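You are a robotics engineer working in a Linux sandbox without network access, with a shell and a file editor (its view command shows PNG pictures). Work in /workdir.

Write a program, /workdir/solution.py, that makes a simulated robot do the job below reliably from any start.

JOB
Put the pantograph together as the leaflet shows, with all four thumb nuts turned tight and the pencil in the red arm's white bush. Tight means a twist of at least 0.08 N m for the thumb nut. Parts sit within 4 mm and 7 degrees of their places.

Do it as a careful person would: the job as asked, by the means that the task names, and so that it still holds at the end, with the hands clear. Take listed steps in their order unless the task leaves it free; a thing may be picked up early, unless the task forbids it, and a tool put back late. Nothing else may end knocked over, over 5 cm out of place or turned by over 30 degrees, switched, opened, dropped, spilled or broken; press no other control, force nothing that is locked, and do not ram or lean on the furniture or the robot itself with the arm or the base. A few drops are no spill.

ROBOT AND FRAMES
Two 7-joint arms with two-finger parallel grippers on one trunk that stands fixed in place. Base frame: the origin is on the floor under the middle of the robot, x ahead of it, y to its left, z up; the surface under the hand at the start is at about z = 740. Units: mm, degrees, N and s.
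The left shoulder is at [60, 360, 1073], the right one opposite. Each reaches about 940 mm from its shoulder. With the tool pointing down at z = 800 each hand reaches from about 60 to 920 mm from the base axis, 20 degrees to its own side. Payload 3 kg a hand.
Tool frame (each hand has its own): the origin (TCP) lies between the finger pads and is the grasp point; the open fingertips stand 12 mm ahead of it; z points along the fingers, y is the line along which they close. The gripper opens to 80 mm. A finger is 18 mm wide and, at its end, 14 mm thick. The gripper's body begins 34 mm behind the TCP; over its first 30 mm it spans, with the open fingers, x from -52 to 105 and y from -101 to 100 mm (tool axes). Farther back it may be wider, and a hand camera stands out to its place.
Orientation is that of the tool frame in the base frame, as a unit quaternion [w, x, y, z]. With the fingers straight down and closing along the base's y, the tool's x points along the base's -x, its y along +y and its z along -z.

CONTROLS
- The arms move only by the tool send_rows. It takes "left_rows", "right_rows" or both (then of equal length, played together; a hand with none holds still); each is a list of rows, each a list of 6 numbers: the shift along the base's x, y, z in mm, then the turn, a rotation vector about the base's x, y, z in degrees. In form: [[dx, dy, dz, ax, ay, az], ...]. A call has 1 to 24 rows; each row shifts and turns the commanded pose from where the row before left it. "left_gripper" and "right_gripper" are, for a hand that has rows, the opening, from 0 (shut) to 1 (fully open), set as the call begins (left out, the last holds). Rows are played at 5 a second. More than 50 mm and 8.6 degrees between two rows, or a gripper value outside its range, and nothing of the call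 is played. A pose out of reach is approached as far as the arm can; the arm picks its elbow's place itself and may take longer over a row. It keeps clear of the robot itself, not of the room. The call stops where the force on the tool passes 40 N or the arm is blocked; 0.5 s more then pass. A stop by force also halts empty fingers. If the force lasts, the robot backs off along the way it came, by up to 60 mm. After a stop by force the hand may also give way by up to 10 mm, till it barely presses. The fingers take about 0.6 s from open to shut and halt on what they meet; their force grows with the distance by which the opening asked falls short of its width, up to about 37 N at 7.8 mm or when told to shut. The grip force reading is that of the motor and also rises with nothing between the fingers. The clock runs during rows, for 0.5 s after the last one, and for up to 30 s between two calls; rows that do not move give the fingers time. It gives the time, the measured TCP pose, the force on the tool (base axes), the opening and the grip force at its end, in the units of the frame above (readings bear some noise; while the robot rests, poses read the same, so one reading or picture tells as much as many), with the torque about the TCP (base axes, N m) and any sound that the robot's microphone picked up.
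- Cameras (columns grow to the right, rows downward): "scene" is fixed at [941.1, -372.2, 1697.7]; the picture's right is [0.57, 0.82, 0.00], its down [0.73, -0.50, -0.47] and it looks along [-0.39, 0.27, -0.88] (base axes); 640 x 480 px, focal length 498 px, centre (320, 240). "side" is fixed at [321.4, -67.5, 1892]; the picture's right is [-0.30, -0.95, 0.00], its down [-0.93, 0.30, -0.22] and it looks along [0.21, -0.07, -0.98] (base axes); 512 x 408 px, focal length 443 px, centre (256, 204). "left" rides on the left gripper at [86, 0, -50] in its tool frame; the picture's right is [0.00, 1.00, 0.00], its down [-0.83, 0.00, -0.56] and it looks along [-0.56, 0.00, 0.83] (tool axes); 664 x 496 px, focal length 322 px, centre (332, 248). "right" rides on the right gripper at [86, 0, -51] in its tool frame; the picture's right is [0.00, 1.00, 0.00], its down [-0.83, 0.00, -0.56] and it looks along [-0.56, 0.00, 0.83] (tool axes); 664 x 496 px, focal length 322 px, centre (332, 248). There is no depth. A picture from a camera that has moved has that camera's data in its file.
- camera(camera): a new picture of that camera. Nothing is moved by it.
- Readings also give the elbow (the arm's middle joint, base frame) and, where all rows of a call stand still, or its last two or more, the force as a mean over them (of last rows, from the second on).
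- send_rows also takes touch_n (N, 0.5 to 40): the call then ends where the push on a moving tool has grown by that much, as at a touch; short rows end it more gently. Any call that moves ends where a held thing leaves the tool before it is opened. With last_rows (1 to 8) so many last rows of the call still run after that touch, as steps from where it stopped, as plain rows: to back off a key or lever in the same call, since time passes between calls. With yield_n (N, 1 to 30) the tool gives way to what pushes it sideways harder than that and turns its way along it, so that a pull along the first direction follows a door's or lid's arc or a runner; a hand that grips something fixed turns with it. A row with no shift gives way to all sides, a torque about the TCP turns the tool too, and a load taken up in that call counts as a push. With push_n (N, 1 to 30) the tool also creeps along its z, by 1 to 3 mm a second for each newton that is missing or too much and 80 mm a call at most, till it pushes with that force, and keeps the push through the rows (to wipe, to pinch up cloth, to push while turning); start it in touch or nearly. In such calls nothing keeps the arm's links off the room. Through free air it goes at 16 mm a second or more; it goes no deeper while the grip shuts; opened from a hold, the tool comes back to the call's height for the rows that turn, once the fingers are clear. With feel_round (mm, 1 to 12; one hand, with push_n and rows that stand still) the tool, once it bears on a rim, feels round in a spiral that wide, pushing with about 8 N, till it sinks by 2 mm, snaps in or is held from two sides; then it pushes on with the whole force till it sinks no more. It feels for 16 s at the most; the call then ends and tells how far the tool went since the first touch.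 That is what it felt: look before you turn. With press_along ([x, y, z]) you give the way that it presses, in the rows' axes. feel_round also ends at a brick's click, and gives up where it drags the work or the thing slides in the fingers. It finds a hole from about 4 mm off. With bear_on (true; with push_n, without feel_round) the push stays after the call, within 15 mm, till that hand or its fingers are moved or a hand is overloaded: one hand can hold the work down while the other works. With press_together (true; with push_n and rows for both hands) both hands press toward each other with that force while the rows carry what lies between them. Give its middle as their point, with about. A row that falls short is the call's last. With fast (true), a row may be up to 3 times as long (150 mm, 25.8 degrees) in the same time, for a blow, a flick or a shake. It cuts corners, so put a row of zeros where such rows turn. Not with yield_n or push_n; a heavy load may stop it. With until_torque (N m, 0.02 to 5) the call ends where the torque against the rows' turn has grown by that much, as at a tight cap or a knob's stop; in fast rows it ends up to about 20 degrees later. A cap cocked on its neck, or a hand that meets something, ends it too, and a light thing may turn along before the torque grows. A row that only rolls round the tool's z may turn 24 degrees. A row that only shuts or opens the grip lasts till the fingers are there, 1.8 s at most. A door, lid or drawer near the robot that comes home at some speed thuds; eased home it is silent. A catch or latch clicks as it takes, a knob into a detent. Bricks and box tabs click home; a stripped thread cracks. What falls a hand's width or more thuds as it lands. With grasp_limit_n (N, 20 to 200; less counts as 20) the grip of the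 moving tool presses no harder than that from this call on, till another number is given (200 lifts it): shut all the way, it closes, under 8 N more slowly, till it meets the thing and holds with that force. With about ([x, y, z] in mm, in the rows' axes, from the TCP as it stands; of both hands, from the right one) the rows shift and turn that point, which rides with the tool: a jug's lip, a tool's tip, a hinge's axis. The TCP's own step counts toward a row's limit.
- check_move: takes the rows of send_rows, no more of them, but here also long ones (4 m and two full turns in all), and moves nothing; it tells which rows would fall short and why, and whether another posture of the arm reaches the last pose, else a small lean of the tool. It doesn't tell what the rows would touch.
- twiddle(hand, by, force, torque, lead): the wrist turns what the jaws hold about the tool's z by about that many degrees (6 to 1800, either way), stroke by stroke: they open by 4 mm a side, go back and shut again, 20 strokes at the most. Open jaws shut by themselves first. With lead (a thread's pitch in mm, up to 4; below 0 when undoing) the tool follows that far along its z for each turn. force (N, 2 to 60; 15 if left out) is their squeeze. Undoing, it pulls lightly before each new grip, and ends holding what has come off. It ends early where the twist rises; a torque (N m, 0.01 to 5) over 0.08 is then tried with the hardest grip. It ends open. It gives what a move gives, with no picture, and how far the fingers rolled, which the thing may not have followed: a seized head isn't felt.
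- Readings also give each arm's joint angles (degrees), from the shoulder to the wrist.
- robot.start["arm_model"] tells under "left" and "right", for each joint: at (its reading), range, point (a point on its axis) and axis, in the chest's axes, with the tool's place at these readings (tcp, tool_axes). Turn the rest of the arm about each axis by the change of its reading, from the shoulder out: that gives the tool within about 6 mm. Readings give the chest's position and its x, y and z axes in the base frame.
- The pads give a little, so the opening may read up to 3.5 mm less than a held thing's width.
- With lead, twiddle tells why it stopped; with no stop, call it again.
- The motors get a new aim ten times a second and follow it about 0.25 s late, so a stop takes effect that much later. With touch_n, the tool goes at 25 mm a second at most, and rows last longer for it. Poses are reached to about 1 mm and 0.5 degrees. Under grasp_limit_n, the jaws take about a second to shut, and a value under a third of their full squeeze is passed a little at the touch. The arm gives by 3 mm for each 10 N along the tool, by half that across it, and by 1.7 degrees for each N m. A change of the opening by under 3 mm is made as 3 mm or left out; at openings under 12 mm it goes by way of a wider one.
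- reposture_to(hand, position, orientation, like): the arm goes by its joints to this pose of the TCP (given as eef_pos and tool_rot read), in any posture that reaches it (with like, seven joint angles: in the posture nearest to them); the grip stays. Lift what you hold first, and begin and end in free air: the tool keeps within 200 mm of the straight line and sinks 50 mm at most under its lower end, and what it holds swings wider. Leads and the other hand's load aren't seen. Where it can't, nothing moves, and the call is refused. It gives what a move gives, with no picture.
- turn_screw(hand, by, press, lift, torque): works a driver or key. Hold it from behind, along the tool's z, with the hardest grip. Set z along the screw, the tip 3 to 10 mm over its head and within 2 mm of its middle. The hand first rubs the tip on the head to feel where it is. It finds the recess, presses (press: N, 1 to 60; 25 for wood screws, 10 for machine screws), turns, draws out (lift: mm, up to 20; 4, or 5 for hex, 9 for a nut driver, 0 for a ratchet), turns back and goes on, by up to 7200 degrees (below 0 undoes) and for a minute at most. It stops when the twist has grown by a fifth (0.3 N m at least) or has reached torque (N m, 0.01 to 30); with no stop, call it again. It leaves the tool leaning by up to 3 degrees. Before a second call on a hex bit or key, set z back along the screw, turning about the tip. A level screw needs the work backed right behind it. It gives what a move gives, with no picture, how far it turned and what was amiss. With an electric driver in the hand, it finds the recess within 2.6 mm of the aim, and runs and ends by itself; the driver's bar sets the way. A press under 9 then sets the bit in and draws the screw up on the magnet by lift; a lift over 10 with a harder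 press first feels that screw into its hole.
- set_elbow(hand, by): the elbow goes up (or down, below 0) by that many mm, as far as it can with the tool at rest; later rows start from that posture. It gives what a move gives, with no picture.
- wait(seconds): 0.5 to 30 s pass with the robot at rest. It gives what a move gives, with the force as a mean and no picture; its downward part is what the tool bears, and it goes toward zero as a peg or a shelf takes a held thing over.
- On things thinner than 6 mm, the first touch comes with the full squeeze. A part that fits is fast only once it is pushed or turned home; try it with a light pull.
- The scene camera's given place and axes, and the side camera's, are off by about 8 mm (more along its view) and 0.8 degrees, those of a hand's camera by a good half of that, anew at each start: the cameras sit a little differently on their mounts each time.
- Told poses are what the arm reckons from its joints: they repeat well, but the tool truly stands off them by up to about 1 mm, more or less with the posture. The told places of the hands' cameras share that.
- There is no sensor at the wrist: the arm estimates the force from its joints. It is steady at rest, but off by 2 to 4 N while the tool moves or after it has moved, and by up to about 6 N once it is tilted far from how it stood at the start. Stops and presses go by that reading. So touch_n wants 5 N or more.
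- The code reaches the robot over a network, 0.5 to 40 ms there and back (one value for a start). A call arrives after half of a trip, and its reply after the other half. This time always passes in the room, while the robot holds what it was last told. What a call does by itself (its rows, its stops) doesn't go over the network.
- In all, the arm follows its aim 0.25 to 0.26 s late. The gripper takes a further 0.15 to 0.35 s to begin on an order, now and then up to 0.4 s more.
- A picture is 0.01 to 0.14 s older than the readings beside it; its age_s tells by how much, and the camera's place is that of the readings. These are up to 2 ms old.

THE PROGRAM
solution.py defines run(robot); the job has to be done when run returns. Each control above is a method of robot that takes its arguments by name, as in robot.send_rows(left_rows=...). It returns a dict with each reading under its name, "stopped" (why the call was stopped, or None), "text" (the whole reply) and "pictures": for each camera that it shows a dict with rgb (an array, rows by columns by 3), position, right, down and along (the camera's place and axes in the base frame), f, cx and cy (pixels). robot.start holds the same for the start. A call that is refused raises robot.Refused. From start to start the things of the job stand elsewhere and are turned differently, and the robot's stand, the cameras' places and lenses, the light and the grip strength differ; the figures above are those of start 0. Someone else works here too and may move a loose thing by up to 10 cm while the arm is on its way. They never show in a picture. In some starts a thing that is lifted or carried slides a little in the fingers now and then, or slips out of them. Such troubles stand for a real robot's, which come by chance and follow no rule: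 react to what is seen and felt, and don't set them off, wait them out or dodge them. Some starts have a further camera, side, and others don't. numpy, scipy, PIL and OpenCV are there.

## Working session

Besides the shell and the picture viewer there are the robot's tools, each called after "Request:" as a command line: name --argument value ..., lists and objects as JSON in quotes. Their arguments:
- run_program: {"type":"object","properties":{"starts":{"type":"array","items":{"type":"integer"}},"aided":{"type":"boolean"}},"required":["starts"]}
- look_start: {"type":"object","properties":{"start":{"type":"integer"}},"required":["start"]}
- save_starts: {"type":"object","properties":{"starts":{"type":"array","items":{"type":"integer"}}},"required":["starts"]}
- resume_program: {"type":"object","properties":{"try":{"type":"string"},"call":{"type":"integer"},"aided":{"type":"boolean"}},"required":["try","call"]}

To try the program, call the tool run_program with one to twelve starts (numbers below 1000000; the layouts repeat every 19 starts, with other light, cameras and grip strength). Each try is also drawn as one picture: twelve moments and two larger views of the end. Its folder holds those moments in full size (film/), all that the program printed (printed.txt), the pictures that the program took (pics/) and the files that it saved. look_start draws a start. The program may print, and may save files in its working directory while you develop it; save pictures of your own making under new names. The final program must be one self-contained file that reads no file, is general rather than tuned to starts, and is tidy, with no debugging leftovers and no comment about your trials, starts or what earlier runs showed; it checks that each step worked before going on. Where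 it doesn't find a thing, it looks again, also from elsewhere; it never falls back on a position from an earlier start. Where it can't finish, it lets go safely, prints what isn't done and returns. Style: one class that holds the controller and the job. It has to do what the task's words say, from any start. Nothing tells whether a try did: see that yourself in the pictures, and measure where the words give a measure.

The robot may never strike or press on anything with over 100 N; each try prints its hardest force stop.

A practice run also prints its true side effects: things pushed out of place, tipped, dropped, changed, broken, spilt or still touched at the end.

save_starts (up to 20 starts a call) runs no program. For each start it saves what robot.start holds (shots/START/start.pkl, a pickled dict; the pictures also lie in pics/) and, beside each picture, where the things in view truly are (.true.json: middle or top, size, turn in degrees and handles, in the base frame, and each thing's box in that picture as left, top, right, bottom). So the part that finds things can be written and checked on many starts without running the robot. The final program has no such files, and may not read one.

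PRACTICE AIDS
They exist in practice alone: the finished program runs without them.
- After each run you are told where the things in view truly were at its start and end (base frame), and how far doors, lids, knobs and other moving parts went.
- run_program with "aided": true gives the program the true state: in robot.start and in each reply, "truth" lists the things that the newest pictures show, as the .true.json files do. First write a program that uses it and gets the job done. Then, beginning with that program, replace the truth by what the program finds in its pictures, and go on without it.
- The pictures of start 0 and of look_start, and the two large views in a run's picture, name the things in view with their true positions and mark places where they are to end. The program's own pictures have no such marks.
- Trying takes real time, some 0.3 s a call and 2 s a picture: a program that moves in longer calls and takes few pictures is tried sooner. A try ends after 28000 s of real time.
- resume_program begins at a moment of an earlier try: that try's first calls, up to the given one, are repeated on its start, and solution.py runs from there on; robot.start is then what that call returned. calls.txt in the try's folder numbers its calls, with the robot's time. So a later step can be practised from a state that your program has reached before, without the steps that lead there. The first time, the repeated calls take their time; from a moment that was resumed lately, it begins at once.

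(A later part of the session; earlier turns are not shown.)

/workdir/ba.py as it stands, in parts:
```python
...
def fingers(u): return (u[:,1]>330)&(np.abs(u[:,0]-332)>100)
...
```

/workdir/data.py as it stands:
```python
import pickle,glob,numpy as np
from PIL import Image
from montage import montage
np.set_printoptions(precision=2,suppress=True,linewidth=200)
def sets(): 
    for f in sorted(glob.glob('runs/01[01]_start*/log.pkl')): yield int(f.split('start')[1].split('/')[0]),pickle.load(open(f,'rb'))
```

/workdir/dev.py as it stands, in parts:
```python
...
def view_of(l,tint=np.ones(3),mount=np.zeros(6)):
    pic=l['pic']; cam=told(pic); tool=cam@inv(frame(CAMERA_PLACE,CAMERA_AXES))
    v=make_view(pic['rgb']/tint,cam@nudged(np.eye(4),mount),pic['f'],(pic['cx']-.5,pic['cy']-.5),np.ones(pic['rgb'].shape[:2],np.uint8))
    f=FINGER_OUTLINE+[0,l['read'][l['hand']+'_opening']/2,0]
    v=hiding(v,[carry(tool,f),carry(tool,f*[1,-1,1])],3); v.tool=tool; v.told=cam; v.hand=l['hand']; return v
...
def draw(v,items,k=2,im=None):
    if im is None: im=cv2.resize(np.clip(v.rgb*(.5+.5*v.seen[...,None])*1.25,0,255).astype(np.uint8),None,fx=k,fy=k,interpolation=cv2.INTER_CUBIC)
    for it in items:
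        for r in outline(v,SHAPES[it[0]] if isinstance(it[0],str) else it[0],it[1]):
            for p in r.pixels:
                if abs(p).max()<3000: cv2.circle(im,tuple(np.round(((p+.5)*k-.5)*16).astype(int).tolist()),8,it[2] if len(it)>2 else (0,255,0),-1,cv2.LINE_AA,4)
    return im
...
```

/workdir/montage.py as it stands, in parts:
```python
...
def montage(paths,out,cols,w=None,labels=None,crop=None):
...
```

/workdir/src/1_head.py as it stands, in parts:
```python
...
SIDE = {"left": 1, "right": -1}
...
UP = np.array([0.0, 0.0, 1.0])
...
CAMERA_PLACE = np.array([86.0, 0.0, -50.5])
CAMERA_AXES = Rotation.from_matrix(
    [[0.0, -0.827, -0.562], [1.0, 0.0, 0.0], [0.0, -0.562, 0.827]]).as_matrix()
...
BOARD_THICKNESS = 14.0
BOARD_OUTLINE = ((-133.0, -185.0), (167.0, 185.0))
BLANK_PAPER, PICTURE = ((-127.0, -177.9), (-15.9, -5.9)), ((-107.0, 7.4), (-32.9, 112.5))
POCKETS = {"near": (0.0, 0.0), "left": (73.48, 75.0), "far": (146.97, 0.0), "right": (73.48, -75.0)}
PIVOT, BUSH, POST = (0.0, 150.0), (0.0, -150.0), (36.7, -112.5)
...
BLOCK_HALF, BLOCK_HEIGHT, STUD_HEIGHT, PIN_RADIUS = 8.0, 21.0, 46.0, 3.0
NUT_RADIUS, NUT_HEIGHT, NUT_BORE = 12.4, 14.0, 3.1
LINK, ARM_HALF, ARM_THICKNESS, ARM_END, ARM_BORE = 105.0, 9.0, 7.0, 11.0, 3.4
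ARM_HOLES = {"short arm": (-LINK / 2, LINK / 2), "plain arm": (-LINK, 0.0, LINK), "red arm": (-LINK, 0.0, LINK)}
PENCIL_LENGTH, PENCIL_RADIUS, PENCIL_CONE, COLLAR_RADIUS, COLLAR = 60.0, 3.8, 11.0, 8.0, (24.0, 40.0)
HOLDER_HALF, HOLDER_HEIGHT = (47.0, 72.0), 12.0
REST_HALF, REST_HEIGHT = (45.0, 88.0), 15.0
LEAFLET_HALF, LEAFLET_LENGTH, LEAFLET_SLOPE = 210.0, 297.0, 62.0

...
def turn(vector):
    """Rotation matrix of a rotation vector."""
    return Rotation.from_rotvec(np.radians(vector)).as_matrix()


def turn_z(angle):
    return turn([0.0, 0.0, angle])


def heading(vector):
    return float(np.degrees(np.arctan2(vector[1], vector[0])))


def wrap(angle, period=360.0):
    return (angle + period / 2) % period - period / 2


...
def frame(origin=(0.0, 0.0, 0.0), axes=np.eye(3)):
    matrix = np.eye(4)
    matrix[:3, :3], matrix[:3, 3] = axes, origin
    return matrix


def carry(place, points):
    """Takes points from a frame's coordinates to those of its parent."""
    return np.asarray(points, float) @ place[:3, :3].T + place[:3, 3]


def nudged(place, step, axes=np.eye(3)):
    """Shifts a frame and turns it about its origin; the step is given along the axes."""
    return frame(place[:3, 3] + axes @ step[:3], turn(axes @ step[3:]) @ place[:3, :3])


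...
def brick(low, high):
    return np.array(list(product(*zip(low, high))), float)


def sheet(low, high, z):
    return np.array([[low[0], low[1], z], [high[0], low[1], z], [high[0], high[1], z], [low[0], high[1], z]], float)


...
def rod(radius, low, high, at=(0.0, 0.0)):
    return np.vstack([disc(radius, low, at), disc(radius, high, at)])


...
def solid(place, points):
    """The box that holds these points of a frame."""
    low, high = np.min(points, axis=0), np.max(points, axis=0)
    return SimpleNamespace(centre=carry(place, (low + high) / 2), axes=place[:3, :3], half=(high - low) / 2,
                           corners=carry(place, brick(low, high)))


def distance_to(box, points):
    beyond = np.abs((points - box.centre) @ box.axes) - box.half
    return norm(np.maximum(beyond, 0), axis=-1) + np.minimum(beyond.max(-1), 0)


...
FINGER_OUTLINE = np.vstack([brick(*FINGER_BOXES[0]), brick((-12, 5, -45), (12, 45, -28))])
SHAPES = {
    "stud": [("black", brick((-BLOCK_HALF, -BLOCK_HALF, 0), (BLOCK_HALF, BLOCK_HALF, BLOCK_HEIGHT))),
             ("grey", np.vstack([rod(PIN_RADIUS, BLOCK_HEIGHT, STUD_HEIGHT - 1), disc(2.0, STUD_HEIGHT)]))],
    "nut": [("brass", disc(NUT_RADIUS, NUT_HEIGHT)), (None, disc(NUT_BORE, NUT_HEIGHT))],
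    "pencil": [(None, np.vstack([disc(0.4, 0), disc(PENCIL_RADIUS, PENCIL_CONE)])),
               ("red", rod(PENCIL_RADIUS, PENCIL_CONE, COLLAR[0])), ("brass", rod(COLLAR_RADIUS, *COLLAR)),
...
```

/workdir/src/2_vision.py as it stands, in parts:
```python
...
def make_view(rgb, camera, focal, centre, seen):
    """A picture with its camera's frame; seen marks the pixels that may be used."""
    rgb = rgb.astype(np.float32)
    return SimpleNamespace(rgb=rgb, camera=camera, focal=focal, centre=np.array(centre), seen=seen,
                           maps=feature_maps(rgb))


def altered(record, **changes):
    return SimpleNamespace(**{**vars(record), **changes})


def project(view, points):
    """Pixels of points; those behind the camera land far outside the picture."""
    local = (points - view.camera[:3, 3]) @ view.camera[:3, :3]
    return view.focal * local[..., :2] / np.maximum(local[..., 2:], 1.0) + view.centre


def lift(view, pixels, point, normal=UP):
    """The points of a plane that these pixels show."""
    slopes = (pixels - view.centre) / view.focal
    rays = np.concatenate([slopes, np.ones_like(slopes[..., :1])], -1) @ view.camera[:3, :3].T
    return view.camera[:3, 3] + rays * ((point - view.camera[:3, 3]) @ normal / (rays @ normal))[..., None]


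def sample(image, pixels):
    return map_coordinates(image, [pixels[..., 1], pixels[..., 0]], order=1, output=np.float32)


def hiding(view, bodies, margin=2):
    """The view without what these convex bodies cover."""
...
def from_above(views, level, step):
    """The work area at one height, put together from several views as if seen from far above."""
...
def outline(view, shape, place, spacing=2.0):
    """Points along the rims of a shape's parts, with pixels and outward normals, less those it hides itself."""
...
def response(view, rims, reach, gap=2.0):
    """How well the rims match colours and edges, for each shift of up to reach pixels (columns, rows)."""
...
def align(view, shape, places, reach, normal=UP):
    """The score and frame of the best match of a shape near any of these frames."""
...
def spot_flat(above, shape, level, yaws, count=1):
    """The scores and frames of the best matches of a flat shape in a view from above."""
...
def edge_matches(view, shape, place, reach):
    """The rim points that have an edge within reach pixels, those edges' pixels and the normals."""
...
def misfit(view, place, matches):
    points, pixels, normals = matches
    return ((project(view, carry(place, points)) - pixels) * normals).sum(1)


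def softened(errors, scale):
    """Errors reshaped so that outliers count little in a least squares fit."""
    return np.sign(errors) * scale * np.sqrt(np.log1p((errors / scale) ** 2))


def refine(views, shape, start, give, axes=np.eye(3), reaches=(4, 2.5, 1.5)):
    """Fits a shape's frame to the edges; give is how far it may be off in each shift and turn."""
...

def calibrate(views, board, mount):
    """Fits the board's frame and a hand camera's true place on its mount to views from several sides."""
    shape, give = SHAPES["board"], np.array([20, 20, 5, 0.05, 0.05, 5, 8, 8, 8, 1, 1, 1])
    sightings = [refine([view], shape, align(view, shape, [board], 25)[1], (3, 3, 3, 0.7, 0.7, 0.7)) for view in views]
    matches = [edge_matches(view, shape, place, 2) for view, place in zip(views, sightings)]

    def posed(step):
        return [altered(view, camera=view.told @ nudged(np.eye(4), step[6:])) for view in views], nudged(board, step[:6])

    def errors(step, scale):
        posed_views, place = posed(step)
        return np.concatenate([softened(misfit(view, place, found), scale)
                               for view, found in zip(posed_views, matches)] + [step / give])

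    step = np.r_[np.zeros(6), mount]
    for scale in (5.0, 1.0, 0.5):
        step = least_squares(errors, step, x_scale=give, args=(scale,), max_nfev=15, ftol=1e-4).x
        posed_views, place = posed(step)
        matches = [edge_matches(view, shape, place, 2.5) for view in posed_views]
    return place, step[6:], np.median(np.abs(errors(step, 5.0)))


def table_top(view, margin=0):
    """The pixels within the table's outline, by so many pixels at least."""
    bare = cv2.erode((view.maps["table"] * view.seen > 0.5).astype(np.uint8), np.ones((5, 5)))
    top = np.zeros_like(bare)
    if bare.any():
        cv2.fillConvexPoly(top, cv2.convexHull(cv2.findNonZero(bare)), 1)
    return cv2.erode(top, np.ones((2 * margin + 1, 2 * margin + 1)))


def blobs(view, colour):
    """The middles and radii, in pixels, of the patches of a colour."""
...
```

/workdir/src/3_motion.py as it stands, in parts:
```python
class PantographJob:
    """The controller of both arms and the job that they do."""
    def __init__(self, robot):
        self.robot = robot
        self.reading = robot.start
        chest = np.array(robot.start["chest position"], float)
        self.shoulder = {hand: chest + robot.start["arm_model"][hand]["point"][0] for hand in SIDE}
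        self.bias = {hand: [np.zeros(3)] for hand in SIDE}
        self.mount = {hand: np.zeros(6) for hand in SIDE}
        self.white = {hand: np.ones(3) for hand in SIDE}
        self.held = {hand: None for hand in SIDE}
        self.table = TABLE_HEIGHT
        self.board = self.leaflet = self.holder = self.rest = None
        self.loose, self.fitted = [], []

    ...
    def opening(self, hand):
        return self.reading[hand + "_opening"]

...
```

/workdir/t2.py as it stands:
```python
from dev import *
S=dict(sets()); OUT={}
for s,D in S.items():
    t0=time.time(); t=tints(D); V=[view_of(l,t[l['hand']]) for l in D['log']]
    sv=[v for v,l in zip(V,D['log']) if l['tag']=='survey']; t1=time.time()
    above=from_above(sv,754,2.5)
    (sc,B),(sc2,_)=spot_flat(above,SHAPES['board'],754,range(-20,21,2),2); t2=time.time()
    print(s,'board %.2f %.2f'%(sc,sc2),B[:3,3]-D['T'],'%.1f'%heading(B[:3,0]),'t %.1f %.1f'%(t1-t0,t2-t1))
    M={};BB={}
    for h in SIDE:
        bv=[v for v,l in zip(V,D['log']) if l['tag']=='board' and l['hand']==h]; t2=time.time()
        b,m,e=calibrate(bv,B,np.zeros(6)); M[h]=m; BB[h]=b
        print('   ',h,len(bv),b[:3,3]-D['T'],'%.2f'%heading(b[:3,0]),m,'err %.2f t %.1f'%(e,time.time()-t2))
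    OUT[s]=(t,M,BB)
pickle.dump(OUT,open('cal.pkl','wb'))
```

```bash
cd /workdir && cat > /tmp/a.py <<'E'
import sys; sys.path.insert(0,'/workdir')
from dev import *
S=dict(sets()); C=pickle.load(open('cal.pkl','rb')); ims=[]
for s,h in ((34,'right'),):
    D=S[s]; t,M,BB=C[s]
    for l in D['log']:
        if l['tag']=='board' and l['hand']==h:
            v=view_of(l,t[h],M[h]); im=draw(v,[('board',BB[h])])
            v=view_of(l,t[h]); p=refine([v], SHAPES['board'], align(v, SHAPES['board'], [BB['left']], 25)[1], (3, 3, 3, 0.7, 0.7, 0.7))
            ims.append(draw(v,[('board',p,(255,0,255))],im=im))
montage(ims,'view/m.png',2,1000)
E
python /tmp/a.py
```

```text
(no output)
```

View /workdir/view/m.png

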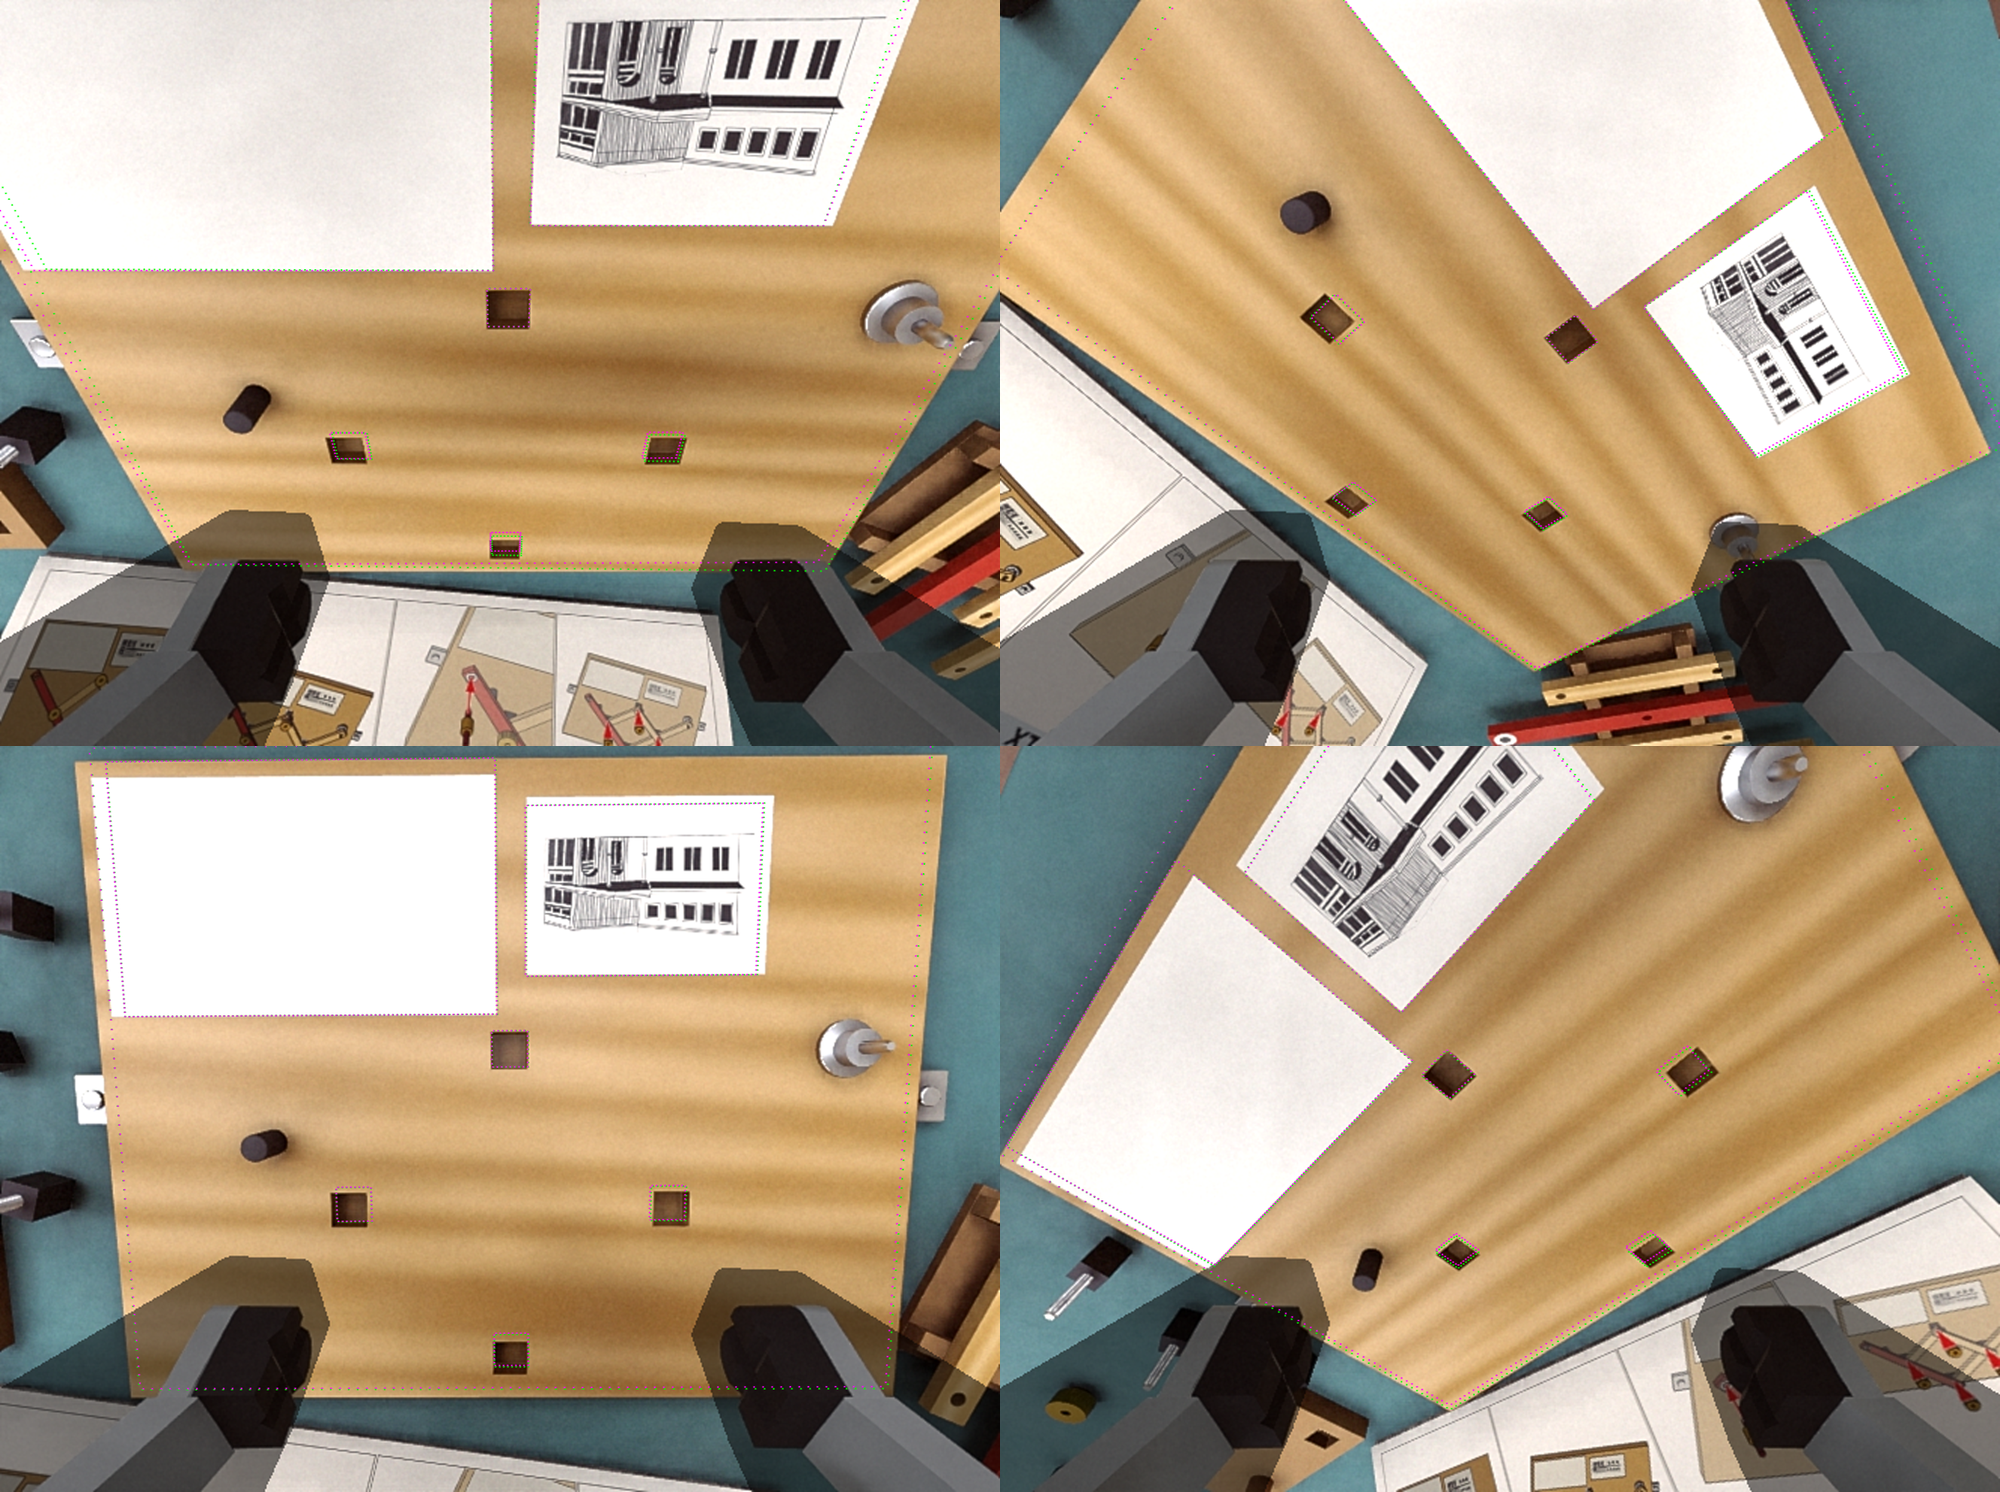

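```bash
cd /workdir && python - <<'E'
p='src/2_vision.py'; s=open(p).read()
s=s.replace('''    sightings = [refine([view], shape, align(view, shape, [board], 25)[1], (3, 3, 3, 0.7, 0.7, 0.7)) for view in views]
''','''    guesses = [nudged(board, np.array([0, 0, z, 0, 0, yaw])) for z, yaw in product(range(-16, 17, 4), (-1.5, 0, 1.5))]
    sightings = [refine([view], shape, align(view, shape, guesses, 45)[1], (3, 3, 3, 1, 1, 1), reaches=(8, 5, 3, 2))
                 for view in views]
''')
open(p,'w').write(s)
E
cat > /tmp/a.py <<'E'
import sys; sys.path.insert(0,'/workdir')
from dev import *
S=dict(sets()); C=pickle.load(open('cal.pkl','rb')); ims=[]
E={'board near':((-125,-150),(-125,150),0,12),'board far':((167,-150),(167,150),0,3),'board L':((-100,185),(150,185),0,3),'board R':((-100,-185),(150,-185),0,3),
'paper near':((-116,-170),(-116,-15),.5,6),'paper far':((-15.9,-170),(-15.9,-15),.5,3),'paper R':((-110,-177.9),(-20,-177.9),.5,3),'paper L':((-110,-5.9),(-20,-5.9),.5,3),
'pic near':((-107,12),(-107,105),.5,3),'pic far':((-32.9,12),(-32.9,105),.5,3),'pic R':((-100,7.4),(-40,7.4),.5,3),'pic L':((-100,112.5),(-40,112.5),.5,3)}
R={k:[] for k in E}
for s,h in ((20,'left'),(25,'left'),(22,'left'),(27,'right'),(32,'right'),(21,'right')):
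    D=S[s]; t,M,BB=C[s]; B=BB[h]
    for l in D['log']:
        if l['tag']=='board' and l['hand']==h:
            v=view_of(l,t[h],M[h])
            for k,(a,b,z,r) in E.items():
                P=np.linspace((*a,z),(*b,z),30); ax=0 if a[0]==b[0] else 1; o=np.arange(-r,r+.01,.1)
                G=P[:,None]+o[None,:,None]*np.eye(3)[ax]; px=project(v,carry(B,G)); ok=sample(v.seen,px).min(1)>.99
                if ok.sum()<8: continue
                L=np.log(v.rgb+4); ch=(L[...,0]-L[...,1]) if 'board' in k else v.rgb[...,2]
                pr=sample(ch,px[ok]).mean(0); d=np.abs(pr[8:]-pr[:-8]); R[k].append(a[ax]+o[4:-4][d.argmax()])
for k in R: print(k,np.round(np.percentile(R[k],[20,50,80]),2),len(R[k]))
E
python /tmp/a.py
```

```text
board near [-123.5 -123.4 -123.2] 15
board far [167.8 168.  168.2] 22
board L [185.5 185.8 186.1] 24
board R [-185.94 -185.55 -185.4 ] 24
paper near [-116.1  -116.05 -116.  ] 14
paper far [-15.9 -15.9 -15.8] 24
paper R [-178.1 -178.  -177.9] 15
paper L [-6.  -5.9 -5.8] 24
pic near [-107.1 -107.  -107. ] 18
pic far [-32.9 -32.9 -32.8] 24
pic R [7.36 7.4  7.5 ] 24
pic L [112.5 112.5 112.6] 19
```

```bash
cd /workdir && sed -i 's/BOARD_OUTLINE = ((-133.0, -185.0)/BOARD_OUTLINE = ((-123.0, -185.0)/; s/((-127.0, -177.9), (-15.9, -5.9))/((-116.0, -178.0), (-15.9, -5.9))/' src/1_head.py && python t2.py
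```

```text
21 board 0.70 0.35 [ 9.5 -2.5  0. ] 0.0 t 1.4 0.6
    left 4 [ 0.28  0.37 -0.27] 0.50 [-4.72 -6.22  0.39  0.2   0.86  0.3 ] err 0.14 t 4.1
    right 4 [0.04 0.41 0.26] 0.13 [-1.36 -1.43 -4.79  0.26 -0.17 -0.14] err 0.10 t 3.8
27 board 0.78 0.43 [-0.5 -7.5  0. ] 0.0 t 1.5 0.5
    left 4 [-1.29 -0.91  0.26] -0.02 [ 7.68 -1.11  0.42  0.24 -0.28 -0.36] err 0.17 t 4.0
    right 4 [ 0.03 -0.53 -0.51] -0.05 [ 1.69 -0.22  3.72  0.24 -0.3   0.57] err 0.11 t 4.0
19 board 0.63 0.20 [9.5 0.  0. ] 0.0 t 0.9 0.5
    left 4 [0.83 0.34 0.01] 0.08 [-0.97 -4.05  1.87  0.56 -0.04  0.18] err 0.19 t 4.1
    right 4 [0.32 0.36 0.05] 1.03 [-1.96  1.89 -3.42 -0.    0.54 -0.94] err 0.18 t 4.2
20 board 0.86 0.46 [2.  7.5 0. ] 0.0 t 0.7 0.6
    left 4 [ 0.63 -0.4  -0.42] 0.03 [-5.    0.85  1.41  0.46 -0.15 -0.17] err 0.08 t 4.3
    right 4 [ 0.53  0.98 -0.91] 0.11 [ 0.27 -3.01  4.22 -0.04 -0.22 -0.21] err 0.16 t 4.0
22 board 0.80 0.41 [-0.5 -2.5  0. ] 0.0 t 0.7 0.6
    left 4 [0.07 1.19 0.06] -0.21 [ 5.55  2.9  -0.66  0.11 -0.18  0.36] err 0.10 t 4.1
    right 4 [-0.45 -1.29 -0.07] 0.18 [-4.2   0.05  2.29 -0.2   0.05 -0.03] err 0.12 t 4.0
23 board 0.68 0.32 [-3.  0.  0.] 0.0 t 0.7 0.4
    left 4 [-1.15 -0.24  0.36] 0.37 [ 2.58  3.09  6.05  0.15 -0.36 -0.51] err 0.11 t 3.2
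    right 4 [ 0.01 -1.06 -0.15] 0.32 [-1.59 -3.22  3.1   0.02  0.3  -0.52] err 0.10 t 3.5
24 board 0.61 0.35 [-5.5 -2.5  0. ] 0.0 t 0.8 0.5
    left 4 [ 0.64 -0.62 -0.29] 0.10 [-0.43  2.95  8.84  0.05  0.21 -0.08] err 0.12 t 4.1
    right 4 [-0.15  0.49 -0.34] -0.12 [ 0.56 -2.99 12.5  -0.1   0.08  0.23] err 0.13 t 3.9
25 board 0.84 0.24 [-0.5 -2.5  0. ] 0.0 t 0.9 0.6
    left 4 [ 0.66 -0.65 -0.05] -0.00 [ 1.14  2.17  1.23  0.19 -0.09  0.01] err 0.13 t 4.0
    right 4 [0.32 0.67 0.04] 0.24 [ 2.89  0.75 -4.14 -0.02  0.35 -0.44] err 0.13 t 4.0
30 board 0.82 0.42 [-0.5  0.   0. ] 0.0 t 0.9 0.4
    left 4 [-0.57  1.7  -0.77] -0.24 [ 3.91  1.16  3.4   0.25 -0.36  0.43] err 0.15 t 4.2
    right 4 [ 0.05 -0.35 -0.47] -0.06 [-2.06 -2.33 -4.79 -0.14 -0.51 -0.37] err 0.16 t 4.1
32 board 0.80 0.40 [-5.5  0.   0. ] 0.0 t 0.8 0.4
    left 4 [-0.32  1.11 -0.1 ] -0.14 [-0.64  4.5   1.52  0.29  0.31 -0.27] err 0.20 t 3.9
    right 4 [-0.05 -0.25  0.11] 0.11 [-1.92  3.47 -3.86 -0.04 -0.13  0.02] err 0.12 t 4.0
34 board 0.78 0.40 [-0.5  2.5  0. ] 0.0 t 0.6 0.5
    left 4 [-0.23  0.9   0.4 ] 0.02 [-0.57 -1.46 -1.65 -0.32 -0.06 -0.24] err 0.12 t 3.9
    right 4 [-0.33  0.08 -0.11] 0.30 [-3.34 -2.33  8.35  0.36  0.06 -0.16] err 0.13 t 4.2
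36 board 0.84 0.43 [-3.   2.5  0. ] 0.0 t 0.8 0.4
    left 4 [ 1.58 -0.3  -0.13] 0.08 [-3.66  1.06 -0.4  -0.64  0.11  0.31] err 0.14 t 4.2
    right 4 [0.25 0.57 0.28] -0.06 [ 4.28 -3.12  1.31 -0.19 -0.13 -0.29] err 0.13 t 3.8
```

```bash
cd /workdir && python - <<'E'
p='src/2_vision.py'; s=open(p).read()
a=s.index('def calibrate('); b=s.index('def table_top(')
s=s[:a]+'''def calibrate(near_views, far_views, board):
    """Fits the board's frame and a hand camera's true place on its mount; also gives the error in pixels."""
    shape, give = SHAPES["board"], np.array([20, 20, 5, 0.05, 0.05, 5, 10, 10, 15, 1, 1, 1])
    guesses = [nudged(board, np.array([0, 0, z, 0, 0, 0])) for z in range(-21, 22, 3)]
    matches = []
    for view in near_views:
        place = refine([view], shape, align(view, shape, guesses, 45)[1], (3, 3, 3, 1, 1, 1), reaches=(8, 5, 3, 2))
        matches.append(edge_matches(view, shape, place, 2))

    def posed(step):
        mount = nudged(np.eye(4), step[6:])
        return [altered(view, camera=view.told @ mount) for view in near_views + far_views], nudged(board, step[:6])

    def errors(step, scale):
        views, place = posed(step)
        return np.concatenate([softened(misfit(view, place, found), scale)
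                               for view, found in zip(views, matches)] + [step / give])

    step = np.zeros(12)
    for scale, reach in ((5, 2.5), (1, 6), (3, 4), (1, 2.5), (0.6, 2.5)):
        step = least_squares(errors, step, x_scale=give, args=(scale,), max_nfev=15, ftol=1e-4).x
        views, place = posed(step)
        matches = [edge_matches(view, shape, place, reach) for view in views]
    return place, nudged(np.eye(4), step[6:]), np.median(np.abs(errors(step, 5)))


'''+s[b:]
open(p,'w').write(s)
s=open('t2.py').read()
s=s.replace("b,m,e=calibrate(bv,B,np.zeros(6));","b,m,e=calibrate(bv,[v for v in sv if v.hand==h],B); m=np.r_[m[:3,3],Rotation.from_matrix(m[:3,:3]).as_rotvec(degrees=True)];")
open('t2.py','w').write(s)
E
python t2.py | grep -v board
```

```text
    left 4 [ 0.29  0.63 -0.12] 0.05 [-3.91 -6.28  0.3   0.17  0.67  0.7 ] err 0.18 t 1.9
    right 4 [0.03 0.43 0.28] 0.05 [-1.3  -1.61 -4.81  0.22 -0.18 -0.05] err 0.12 t 2.4
    left 4 [-1.29 -0.96  0.46] -0.09 [ 7.13 -1.15  0.24  0.21 -0.16 -0.25] err 0.22 t 2.9
    right 4 [ 0.   -0.58 -0.48] 0.00 [ 1.39 -0.27  3.66  0.23 -0.23  0.53] err 0.11 t 2.5
    left 4 [ 0.76  0.38 -0.09] -0.01 [-1.   -4.56  1.93  0.45 -0.04  0.28] err 0.21 t 2.9
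    right 4 [ 0.33  0.78 -0.03] 0.11 [-1.19  1.21 -3.37 -0.16  0.31 -0.06] err 0.30 t 2.5
    left 4 [ 0.66 -0.38 -0.37] 0.06 [-4.71  1.11  1.39  0.51 -0.21 -0.23] err 0.10 t 2.8
    right 4 [ 0.48  0.95 -0.85] 0.07 [ 0.16 -2.99  4.15 -0.03 -0.2  -0.16] err 0.16 t 2.4
    left 4 [ 0.01  1.1  -0.04] -0.04 [ 5.27  2.55 -0.62  0.04 -0.11  0.21] err 0.11 t 2.7
    right 4 [-0.45 -1.16 -0.13] -0.05 [-3.77 -0.13  2.35 -0.24 -0.06  0.17] err 0.12 t 2.7
    left 4 [-1.16 -0.06  0.33] 0.02 [ 3.08  2.96  6.08  0.12 -0.5  -0.19] err 0.13 t 2.7
    right 4 [-0.02 -0.9  -0.21] -0.01 [-1.17 -3.5   3.14 -0.04  0.19 -0.21] err 0.13 t 2.6
    left 4 [ 0.65 -0.54 -0.22] -0.05 [-0.19  3.05  8.79  0.07  0.14  0.05] err 0.13 t 2.5
    right 4 [-0.14  0.47 -0.3 ] -0.07 [ 0.48 -2.93 12.47 -0.09  0.11  0.19] err 0.12 t 2.6
    left 4 [ 0.65 -0.66 -0.13] 0.01 [ 1.08  1.9   1.31  0.14 -0.08 -0.  ] err 0.13 t 2.7
    right 4 [0.29 0.84 0.07] -0.01 [ 3.6   0.5  -4.17 -0.09  0.18 -0.24] err 0.15 t 2.6
    left 4 [-0.51  1.57 -0.68] -0.00 [ 3.62  1.49  3.39  0.33 -0.28  0.21] err 0.14 t 2.6
    right 4 [ 0.04 -0.39 -0.45] -0.01 [-2.26 -2.37 -4.81 -0.16 -0.47 -0.41] err 0.17 t 2.5
    left 4 [-0.32  1.04 -0.07] 0.05 [-0.76  4.42  1.5   0.27  0.35 -0.45] err 0.22 t 2.5
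    right 4 [-0.03 -0.21  0.16] 0.01 [-1.89  3.56 -3.89 -0.03 -0.14  0.12] err 0.12 t 2.8
    left 4 [-0.26  0.87  0.31] 0.03 [-0.79 -1.82 -1.59 -0.39 -0.01 -0.24] err 0.12 t 2.6
    right 4 [-0.36  0.14 -0.11] 0.05 [-3.41 -2.58  8.33  0.31  0.06  0.1 ] err 0.13 t 2.6
    left 4 [ 1.6  -0.24 -0.01] 0.02 [-3.43  1.28 -0.51 -0.61  0.06  0.36] err 0.13 t 2.8
    right 4 [0.29 0.56 0.27] -0.02 [ 4.01 -3.    1.35 -0.17 -0.06 -0.31] err 0.14 t 2.3
```

```bash
cd /workdir && python - <<'E'
p='src/1_head.py'; s=open(p).read()
s=s.replace('''    """The box that holds these points of a frame."""
    low, high = np.min(points, axis=0), np.max(points, axis=0)
    return SimpleNamespace(centre=carry(place, (low + high) / 2), axes=place[:3, :3], half=(high - low) / 2,
                           corners=carry(place, brick(low, high)))


def distance_to(box, points):
    beyond = np.abs((points - box.centre) @ box.axes) - box.half
    return norm(np.maximum(beyond, 0), axis=-1) + np.minimum(beyond.max(-1), 0)
''','''    """A brick or a rod, set in a frame."""
    low, high = points.min(0), points.max(0)
    return SimpleNamespace(centre=carry(place, (low + high) / 2), axes=place[:3, :3], half=(high - low) / 2,
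                           round=len(points) > 8, corners=carry(place, points))


def solids(kind, place):
    return [solid(place, points) for points in BODIES[kind]]


def distance_to(body, points):
    local = (points - body.centre) @ body.axes
    beyond = np.abs(local) - body.half
    if body.round:
        beyond = np.c_[norm(local[:, :2], axis=1) - body.half[0], beyond[:, 2]]
    return norm(np.maximum(beyond, 0), axis=1) + np.minimum(beyond.max(1), 0)
''')
s=s.replace('''REST_HALF, REST_HEIGHT = (45.0, 88.0), 15.0
''','''REST_HEIGHT = 15.0
''')
s+='''BODIES = {
    "stud": [SHAPES["stud"][0][1], rod(PIN_RADIUS, BLOCK_HEIGHT, STUD_HEIGHT)],
    "nut": [rod(NUT_RADIUS, 0, NUT_HEIGHT)],
    "pencil": [rod(PENCIL_RADIUS, 0, PENCIL_LENGTH), rod(COLLAR_RADIUS, *COLLAR)],
    **{kind: [brick((holes[0] - ARM_END, -ARM_HALF, 0), (holes[-1] + ARM_END, ARM_HALF, ARM_THICKNESS))]
       for kind, holes in ARM_HOLES.items()},
    "board": [brick((*BOARD_OUTLINE[0], -BOARD_THICKNESS), (*BOARD_OUTLINE[1], 0.5))],
    "fittings": [rod(6.5, 0, 19, POST), rod(13, 0, 12, PIVOT), rod(3, 12, 27, PIVOT),
                 brick((10, 185, -14), (34, 208, -6)), brick((10, -208, -14), (34, -185, -6))],
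    "holder": [brick((*np.negative(HOLDER_HALF), 0), (*HOLDER_HALF, HOLDER_HEIGHT)), brick((-32, -40, 0), (32, 40, 32))],
    "leaflet": [brick((0, -LEAFLET_HALF, -110), (LEAFLET_LENGTH, LEAFLET_HALF, 1))],
}
'''
open(p,'w').write(s)
E
cat > src/4_world.py <<'E'

    # ------------------------------------------------------------------ seeing

    def shoot(self, hand):
        """Takes a picture with a hand's camera."""
        picture = self.robot.camera(camera=hand)["pictures"][hand]
        axes = Rotation.from_matrix(np.transpose([picture["right"], picture["down"], picture["along"]]))
        told = frame(picture["position"], axes.as_matrix())
        tool = told @ inv(frame(CAMERA_PLACE, CAMERA_AXES))
        self.bias[hand].append(tool[:3, 3] - self.reading[hand + "_eef_pos"])
        return SimpleNamespace(hand=hand, picture=picture, told=told, tool=tool, opening=self.opening(hand))

    def develop(self, shot):
        """The view of a picture, with true colours and camera place, and without the fingers."""
        picture = shot.picture
        view = make_view(picture["rgb"] / self.tint[shot.hand], shot.told @ self.mount[shot.hand], picture["f"],
                         (picture["cx"] - 0.5, picture["cy"] - 0.5), np.ones(picture["rgb"].shape[:2], np.uint8))
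        finger = FINGER_OUTLINE + [0, shot.opening / 2 + 1, 0]
        view = hiding(view, [carry(shot.tool, finger), carry(shot.tool, finger * [1, -1, 1])])
        return altered(view, told=shot.told, tool=shot.tool)

    def photograph(self, hand):
        return self.develop(self.shoot(hand))

    def obstacles(self, *ignored):
        things = [thing for thing in self.loose + self.fitted if not any(thing is other for other in ignored)]
        scenery = [("board", self.board), ("fittings", self.board), ("leaflet", self.leaflet), ("holder", self.holder)]
        return [body for kind, place in scenery + [(thing.kind, thing.place) for thing in things]
                if place is not None for body in solids(kind, place)]

    def level_at(self, point):
        """The height of the surface on which a thing at this point would rest."""
        for kind, place in (("board", self.board), ("holder", self.holder)):
            if place is not None:
                body = solids(kind, place)[0]
                if distance_to(body, np.array([[*point[:2], body.centre[2]]]))[0] < 0:
                    return body.centre[2] + body.half[2]
        return self.table

    def locate_board(self, views):
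        above = from_above(views, self.table + BOARD_THICKNESS, 2.5)
        score, place = spot_flat(above, SHAPES["board"], self.table + BOARD_THICKNESS, range(-30, 31, 2))[0]
        self.board = place if score > 0.45 else None

    def locate_leaflet(self, views):
        """Finds the leaflet's foot on the table, then fits the leaning sheet."""
        above = from_above(views, self.table, 2.5)
        above = hiding(altered(above, seen=above.seen * table_top(above, 14)), [carry(self.board, sheet(*BLANK_PAPER, 0))], 5)
        foot = [("white", sheet((0, -LEAFLET_HALF), (40, LEAFLET_HALF), 0))]
        matches = []
        for _, place in spot_flat(above, foot, self.table, range(-40, 41, 2), 3):
            leaning = place @ frame(axes=turn([0, -LEAFLET_SLOPE, 0]))
            for guess in [align(view, SHAPES["leaflet"], [leaning], 25)[1] for view in views if shows(view, place[:3, 3], -150)]:
                guess = refine(views, SHAPES["leaflet"], guess, (10, 10, 0.5, 0.1, 0.5, 2), place[:3, :3], (8, 4, 2))
                matches.append((sum(match_score(view, SHAPES["leaflet"], guess, 3) for view in views), guess))
        score, place = max(matches, key=lambda match: match[0], default=(0, None))
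        self.leaflet = place if score > 0.5 else None
        self.dbg = score

    def locate_holder(self, views):
        above = from_above(views, self.table + HOLDER_HEIGHT, 2.5)
        above = hiding(above, [body.corners for body in solids("board", self.board)], 0)
        score, place = spot_flat(above, SHAPES["holder"], self.table, range(0, 180, 5))[0]
        self.dbg = score
        if score > 0.55:
            self.holder = refine(views, SHAPES["holder"], place, (4, 4, 0.5, 0.1, 0.1, 3))

    def uncluttered(self, view):
        """The view without the leaflet and what is fixed or fitted on the board."""
        bodies = solids("leaflet", self.leaflet) + solids("fittings", self.board)
        bodies += [body for thing in self.fitted for body in solids(thing.kind, thing.place)]
        return hiding(view, [body.corners for body in bodies] + [carry(self.board, sheet(*PICTURE, 0))])

    def identify(self, view, colour, pixel, level):
        """The small thing on a level that best explains a patch of colour, with its score."""
        spot = lift(view, pixel, (level + 11) * UP) - 11 * UP
        if colour == "black":
            choices = [("stud", [frame(spot, turn_z(yaw)) for yaw in range(0, 90, 15)]),
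                       ("stud", lying(spot + BLOCK_HALF * UP, BLOCK_HEIGHT / 2))]
        else:
            choices = [("nut", [frame(spot)]), ("pencil", lying(spot + COLLAR_RADIUS * UP, np.mean(COLLAR)))]
        distance = norm(spot - view.camera[:3, 3])
        best = SimpleNamespace(score=0.0)
        for kind, places in choices:
            if best.score < 0.75:
                place = align(view, SHAPES[kind], places, int(9 * view.focal / distance) + 2)[1]
                place = refine([view], SHAPES[kind], place, (2, 2, 0.05, 0.1, 0.1, 8))
                score = match_score(view, SHAPES[kind], place)
                if score > best.score and self.level_at(middle_of(kind, place)) == level:
                    best = SimpleNamespace(kind=kind, place=place, score=score, distance=distance)
        return best

    def small_things(self, view):
        """The studs, nuts and pencil that lie loose in a view."""
        view = self.uncluttered(view)
        on_table = table_top(view) | 1 - hiding(altered(view, seen=np.ones_like(view.seen)), [solids("board", self.board)[0].corners]).seen
        found = []
        for colour in ("black", "brass"):
            for pixel, radius in blobs(view, colour):
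                levels = {self.level_at(lift(view, pixel, (self.table + height) * UP)) for height in (11, 25)}
                distance = norm(lift(view, pixel, self.table * UP) - view.camera[:3, 3])
                if on_table[int(pixel[1]), int(pixel[0])] and distance < 650 and 3 < radius * distance / view.focal < 22:
                    found += [self.identify(view, colour, pixel, level) for level in levels]
        return distinct([thing for thing in found if thing.score > 0.3])

    def arms(self, view):
        """The loose arms in a view, on their rest or on the table."""
        view = hiding(self.uncluttered(view), [solids("board", self.board)[0].corners], 0)
        found = []
        for level in (self.table + REST_HEIGHT,):
            above = from_above([view], level + ARM_THICKNESS, 3.0)
            for kind in ARM_HOLES:
                yaws = range(0, 360 if kind == "red arm" else 180, 4)
                for score, guess in spot_flat(above, SHAPES[kind], level, yaws, 6 if kind == "short arm" else 2):
                    if score > 0.2:
                        found.append(self.fit_arm(view, kind, guess))
        return found

    def fit_arm(self, view, kind, guess):
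        distance = norm(guess[:3, 3] - view.camera[:3, 3])
        guesses = [nudged(guess, np.array([0, 0, 0, 0, 0, yaw])) for yaw in (-1.5, 0, 1.5)]
        place = align(view, SHAPES[kind], guesses, int(8 * view.focal / distance) + 2)[1]
        place = refine([view], SHAPES[kind], place, (3, 3, 0.5, 0.2, 0.2, 2), place[:3, :3])
        return SimpleNamespace(kind=kind, place=place, score=match_score(view, SHAPES[kind], place), distance=distance)
E
cat >> src/2_vision.py <<'E'


def shows(view, point, margin=10):
    """Whether a point lies in the picture, by so many pixels at least."""
    pixel = project(view, point)
    return bool((pixel > margin).all() and (pixel < np.array(view.seen.shape[::-1]) - margin).all())


def match_score(view, shape, place, reach=1):
    return float(response(view, outline(view, shape, place), reach).max())


def lying(point, along):
    """The frames of a thing that lies in any direction, with this point so far along its axis."""
    return [frame(point, turn_z(yaw) @ turn([0, -90, 0])) @ frame(-along * UP) for yaw in range(0, 360, 15)]


def middle_of(kind, place):
    return carry(place, BODIES[kind][0].mean(0))


def distinct(things):
    """Of things that would take up the same room, only the first of the highest score."""
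    kept = []
    for thing in sorted(things, key=lambda thing: -thing.score):
        if not any(overlap(thing, other) for other in kept):
            kept.append(thing)
    return kept


def overlap(one, other):
    return min(distance_to(body, middle_of(a.kind, a.place)[None])[0]
               for a, b in ((one, other), (other, one)) for body in solids(b.kind, b.place)) < 3
E
python - <<'E'
p='/workdir/src/3_motion.py'; s=open(p).read()
s=s.replace('''        self.bias = {hand: [np.zeros(3)] for hand in SIDE}
        self.mount = {hand: np.zeros(6) for hand in SIDE}
        self.white = {hand: np.ones(3) for hand in SIDE}
''','''        self.bias = {hand: [np.zeros(3)] for hand in SIDE}
        self.mount = {hand: np.eye(4) for hand in SIDE}
        self.tint = {hand: np.ones(3) for hand in SIDE}
''').replace("self.holder = self.rest = None","self.holder = None")
open(p,'w').write(s)
E
cat >> dev.py <<'E'
exec(''.join(open('/workdir/src/%s.py'%f).read() for f in ('3_motion','4_world')))
def job_of(s,D):
    C=pickle.load(open('cal.pkl','rb')); t,M,BB=C[s]
    j=PantographJob(SimpleNamespace(start=pickle.load(open('shots/0/start.pkl','rb'))))
    j.tint=t; j.mount={h:nudged(np.eye(4),M[h]) for h in SIDE}; j.board=BB['right']; j.table=j.board[2,3]-14
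    for l in D['log']:
        c=told(l['pic']); l['shot']=SimpleNamespace(hand=l['hand'],picture=l['pic'],told=c,tool=c@inv(frame(CAMERA_PLACE,CAMERA_AXES)),opening=l['read'][l['hand']+'_opening'])
    return j
NAME={'joint stud':'stud','thumb nut':'nut','weighted pencil':'pencil','short arm':'short arm','long plain arm':'plain arm','long red arm':'red arm'}
E
cat > t3.py <<'E'
from dev import *
S=dict(sets()); OUT={}; ims=[]
for s,D in S.items():
    j=job_of(s,D); sv=[j.develop(l['shot']) for l in D['log'] if l['tag']=='survey']; get=lambda n:[t for t in D['things'] if t['name']==n][0]
    t0=time.time(); j.locate_leaflet(sv); L=j.leaflet; t=get('leaflet'); R=turn_z(t['yaw']+90)
    print(s,'leaflet %.2f'%j.dbg,(L[:3,3]-t['centre'])@R,'yaw %.1f slope %.1f'%(heading(L[:3,0])-t['yaw']-90,np.degrees(np.arcsin(L[2,0]))),'t %.1f'%(time.time()-t0),end=' | ')
    t0=time.time(); j.locate_holder(sv); H=j.holder; print('holder %.2f'%j.dbg,H[:3,3]-get('stud holder')['centre'],'%.1f'%wrap(heading(H[:3,0]),180),'t %.1f'%(time.time()-t0))
    OUT[s]=(L,H)
    if s in (27,34,20):
        for v in sv[0],sv[4]: ims.append(draw(j.uncluttered(v),[('leaflet',L),('holder',H)],1))
pickle.dump(OUT,open('scen.pkl','wb')); montage(ims,'view/m.png',3,660)
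E
python t3.py
```

```text
21 leaflet 2.46 [ -94.03    1.09 -131.76] yaw 0.1 slope 61.8 t 1.9 | holder 0.87 [  0.39   0.93 -14.51] 0.0 t 0.4
27 leaflet 2.76 [ -96.43   -3.   -131.31] yaw 0.6 slope 61.2 t 1.6 | holder 0.86 [ -0.01  -0.67 -14.5 ] -0.0 t 0.5
19 leaflet 2.69 [ -94.09    0.95 -131.29] yaw -0.2 slope 61.2 t 2.0 | holder 0.94 [  0.74   0.64 -14.16] 0.1 t 0.5
20 leaflet 3.68 [ -95.37   -0.5  -130.67] yaw 0.3 slope 60.7 t 1.8 | holder 0.91 [  1.11   0.28 -13.86] 0.2 t 0.5
22 leaflet 3.60 [ -95.32    0.18 -131.  ] yaw 0.2 slope 60.2 t 2.3 | holder 0.96 [ -0.58  -0.53 -15.22] -0.2 t 0.5
23 leaflet 3.83 [ -96.21   -1.87 -130.55] yaw 0.4 slope 60.3 t 2.0 | holder 0.95 [ -0.11  -0.9  -14.87] 0.2 t 0.5
24 leaflet 3.21 [ -95.6     0.74 -130.57] yaw -0.4 slope 61.0 t 2.2 | holder 0.95 [ -0.03   0.26 -14.8 ] -0.1 t 0.4
25 leaflet 2.34 [ -93.4     0.29 -131.67] yaw 0.0 slope 62.5 t 1.6 | holder 0.87 [ -0.28   0.94 -13.77] -1.3 t 0.5
30 leaflet 2.97 [ -95.53    2.63 -131.72] yaw -0.6 slope 61.5 t 2.0 | holder 0.96 [  0.36   0.67 -16.34] 0.0 t 0.5
32 leaflet 2.49 [ -94.42   -0.92 -131.86] yaw -0.1 slope 62.0 t 1.9 | holder 0.95 [  0.16  -0.18 -15.  ] -0.0 t 0.5
34 leaflet 3.74 [ -96.22   -0.91 -129.82] yaw 0.4 slope 60.2 t 2.3 | holder 0.94 [  0.04   0.01 -14.73] 0.1 t 0.5
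36 leaflet 3.88 [ -94.47   -0.88 -130.66] yaw 0.3 slope 61.6 t 2.2 | holder 0.94 [  0.65   0.23 -13.5 ] 0.0 t 0.5
```

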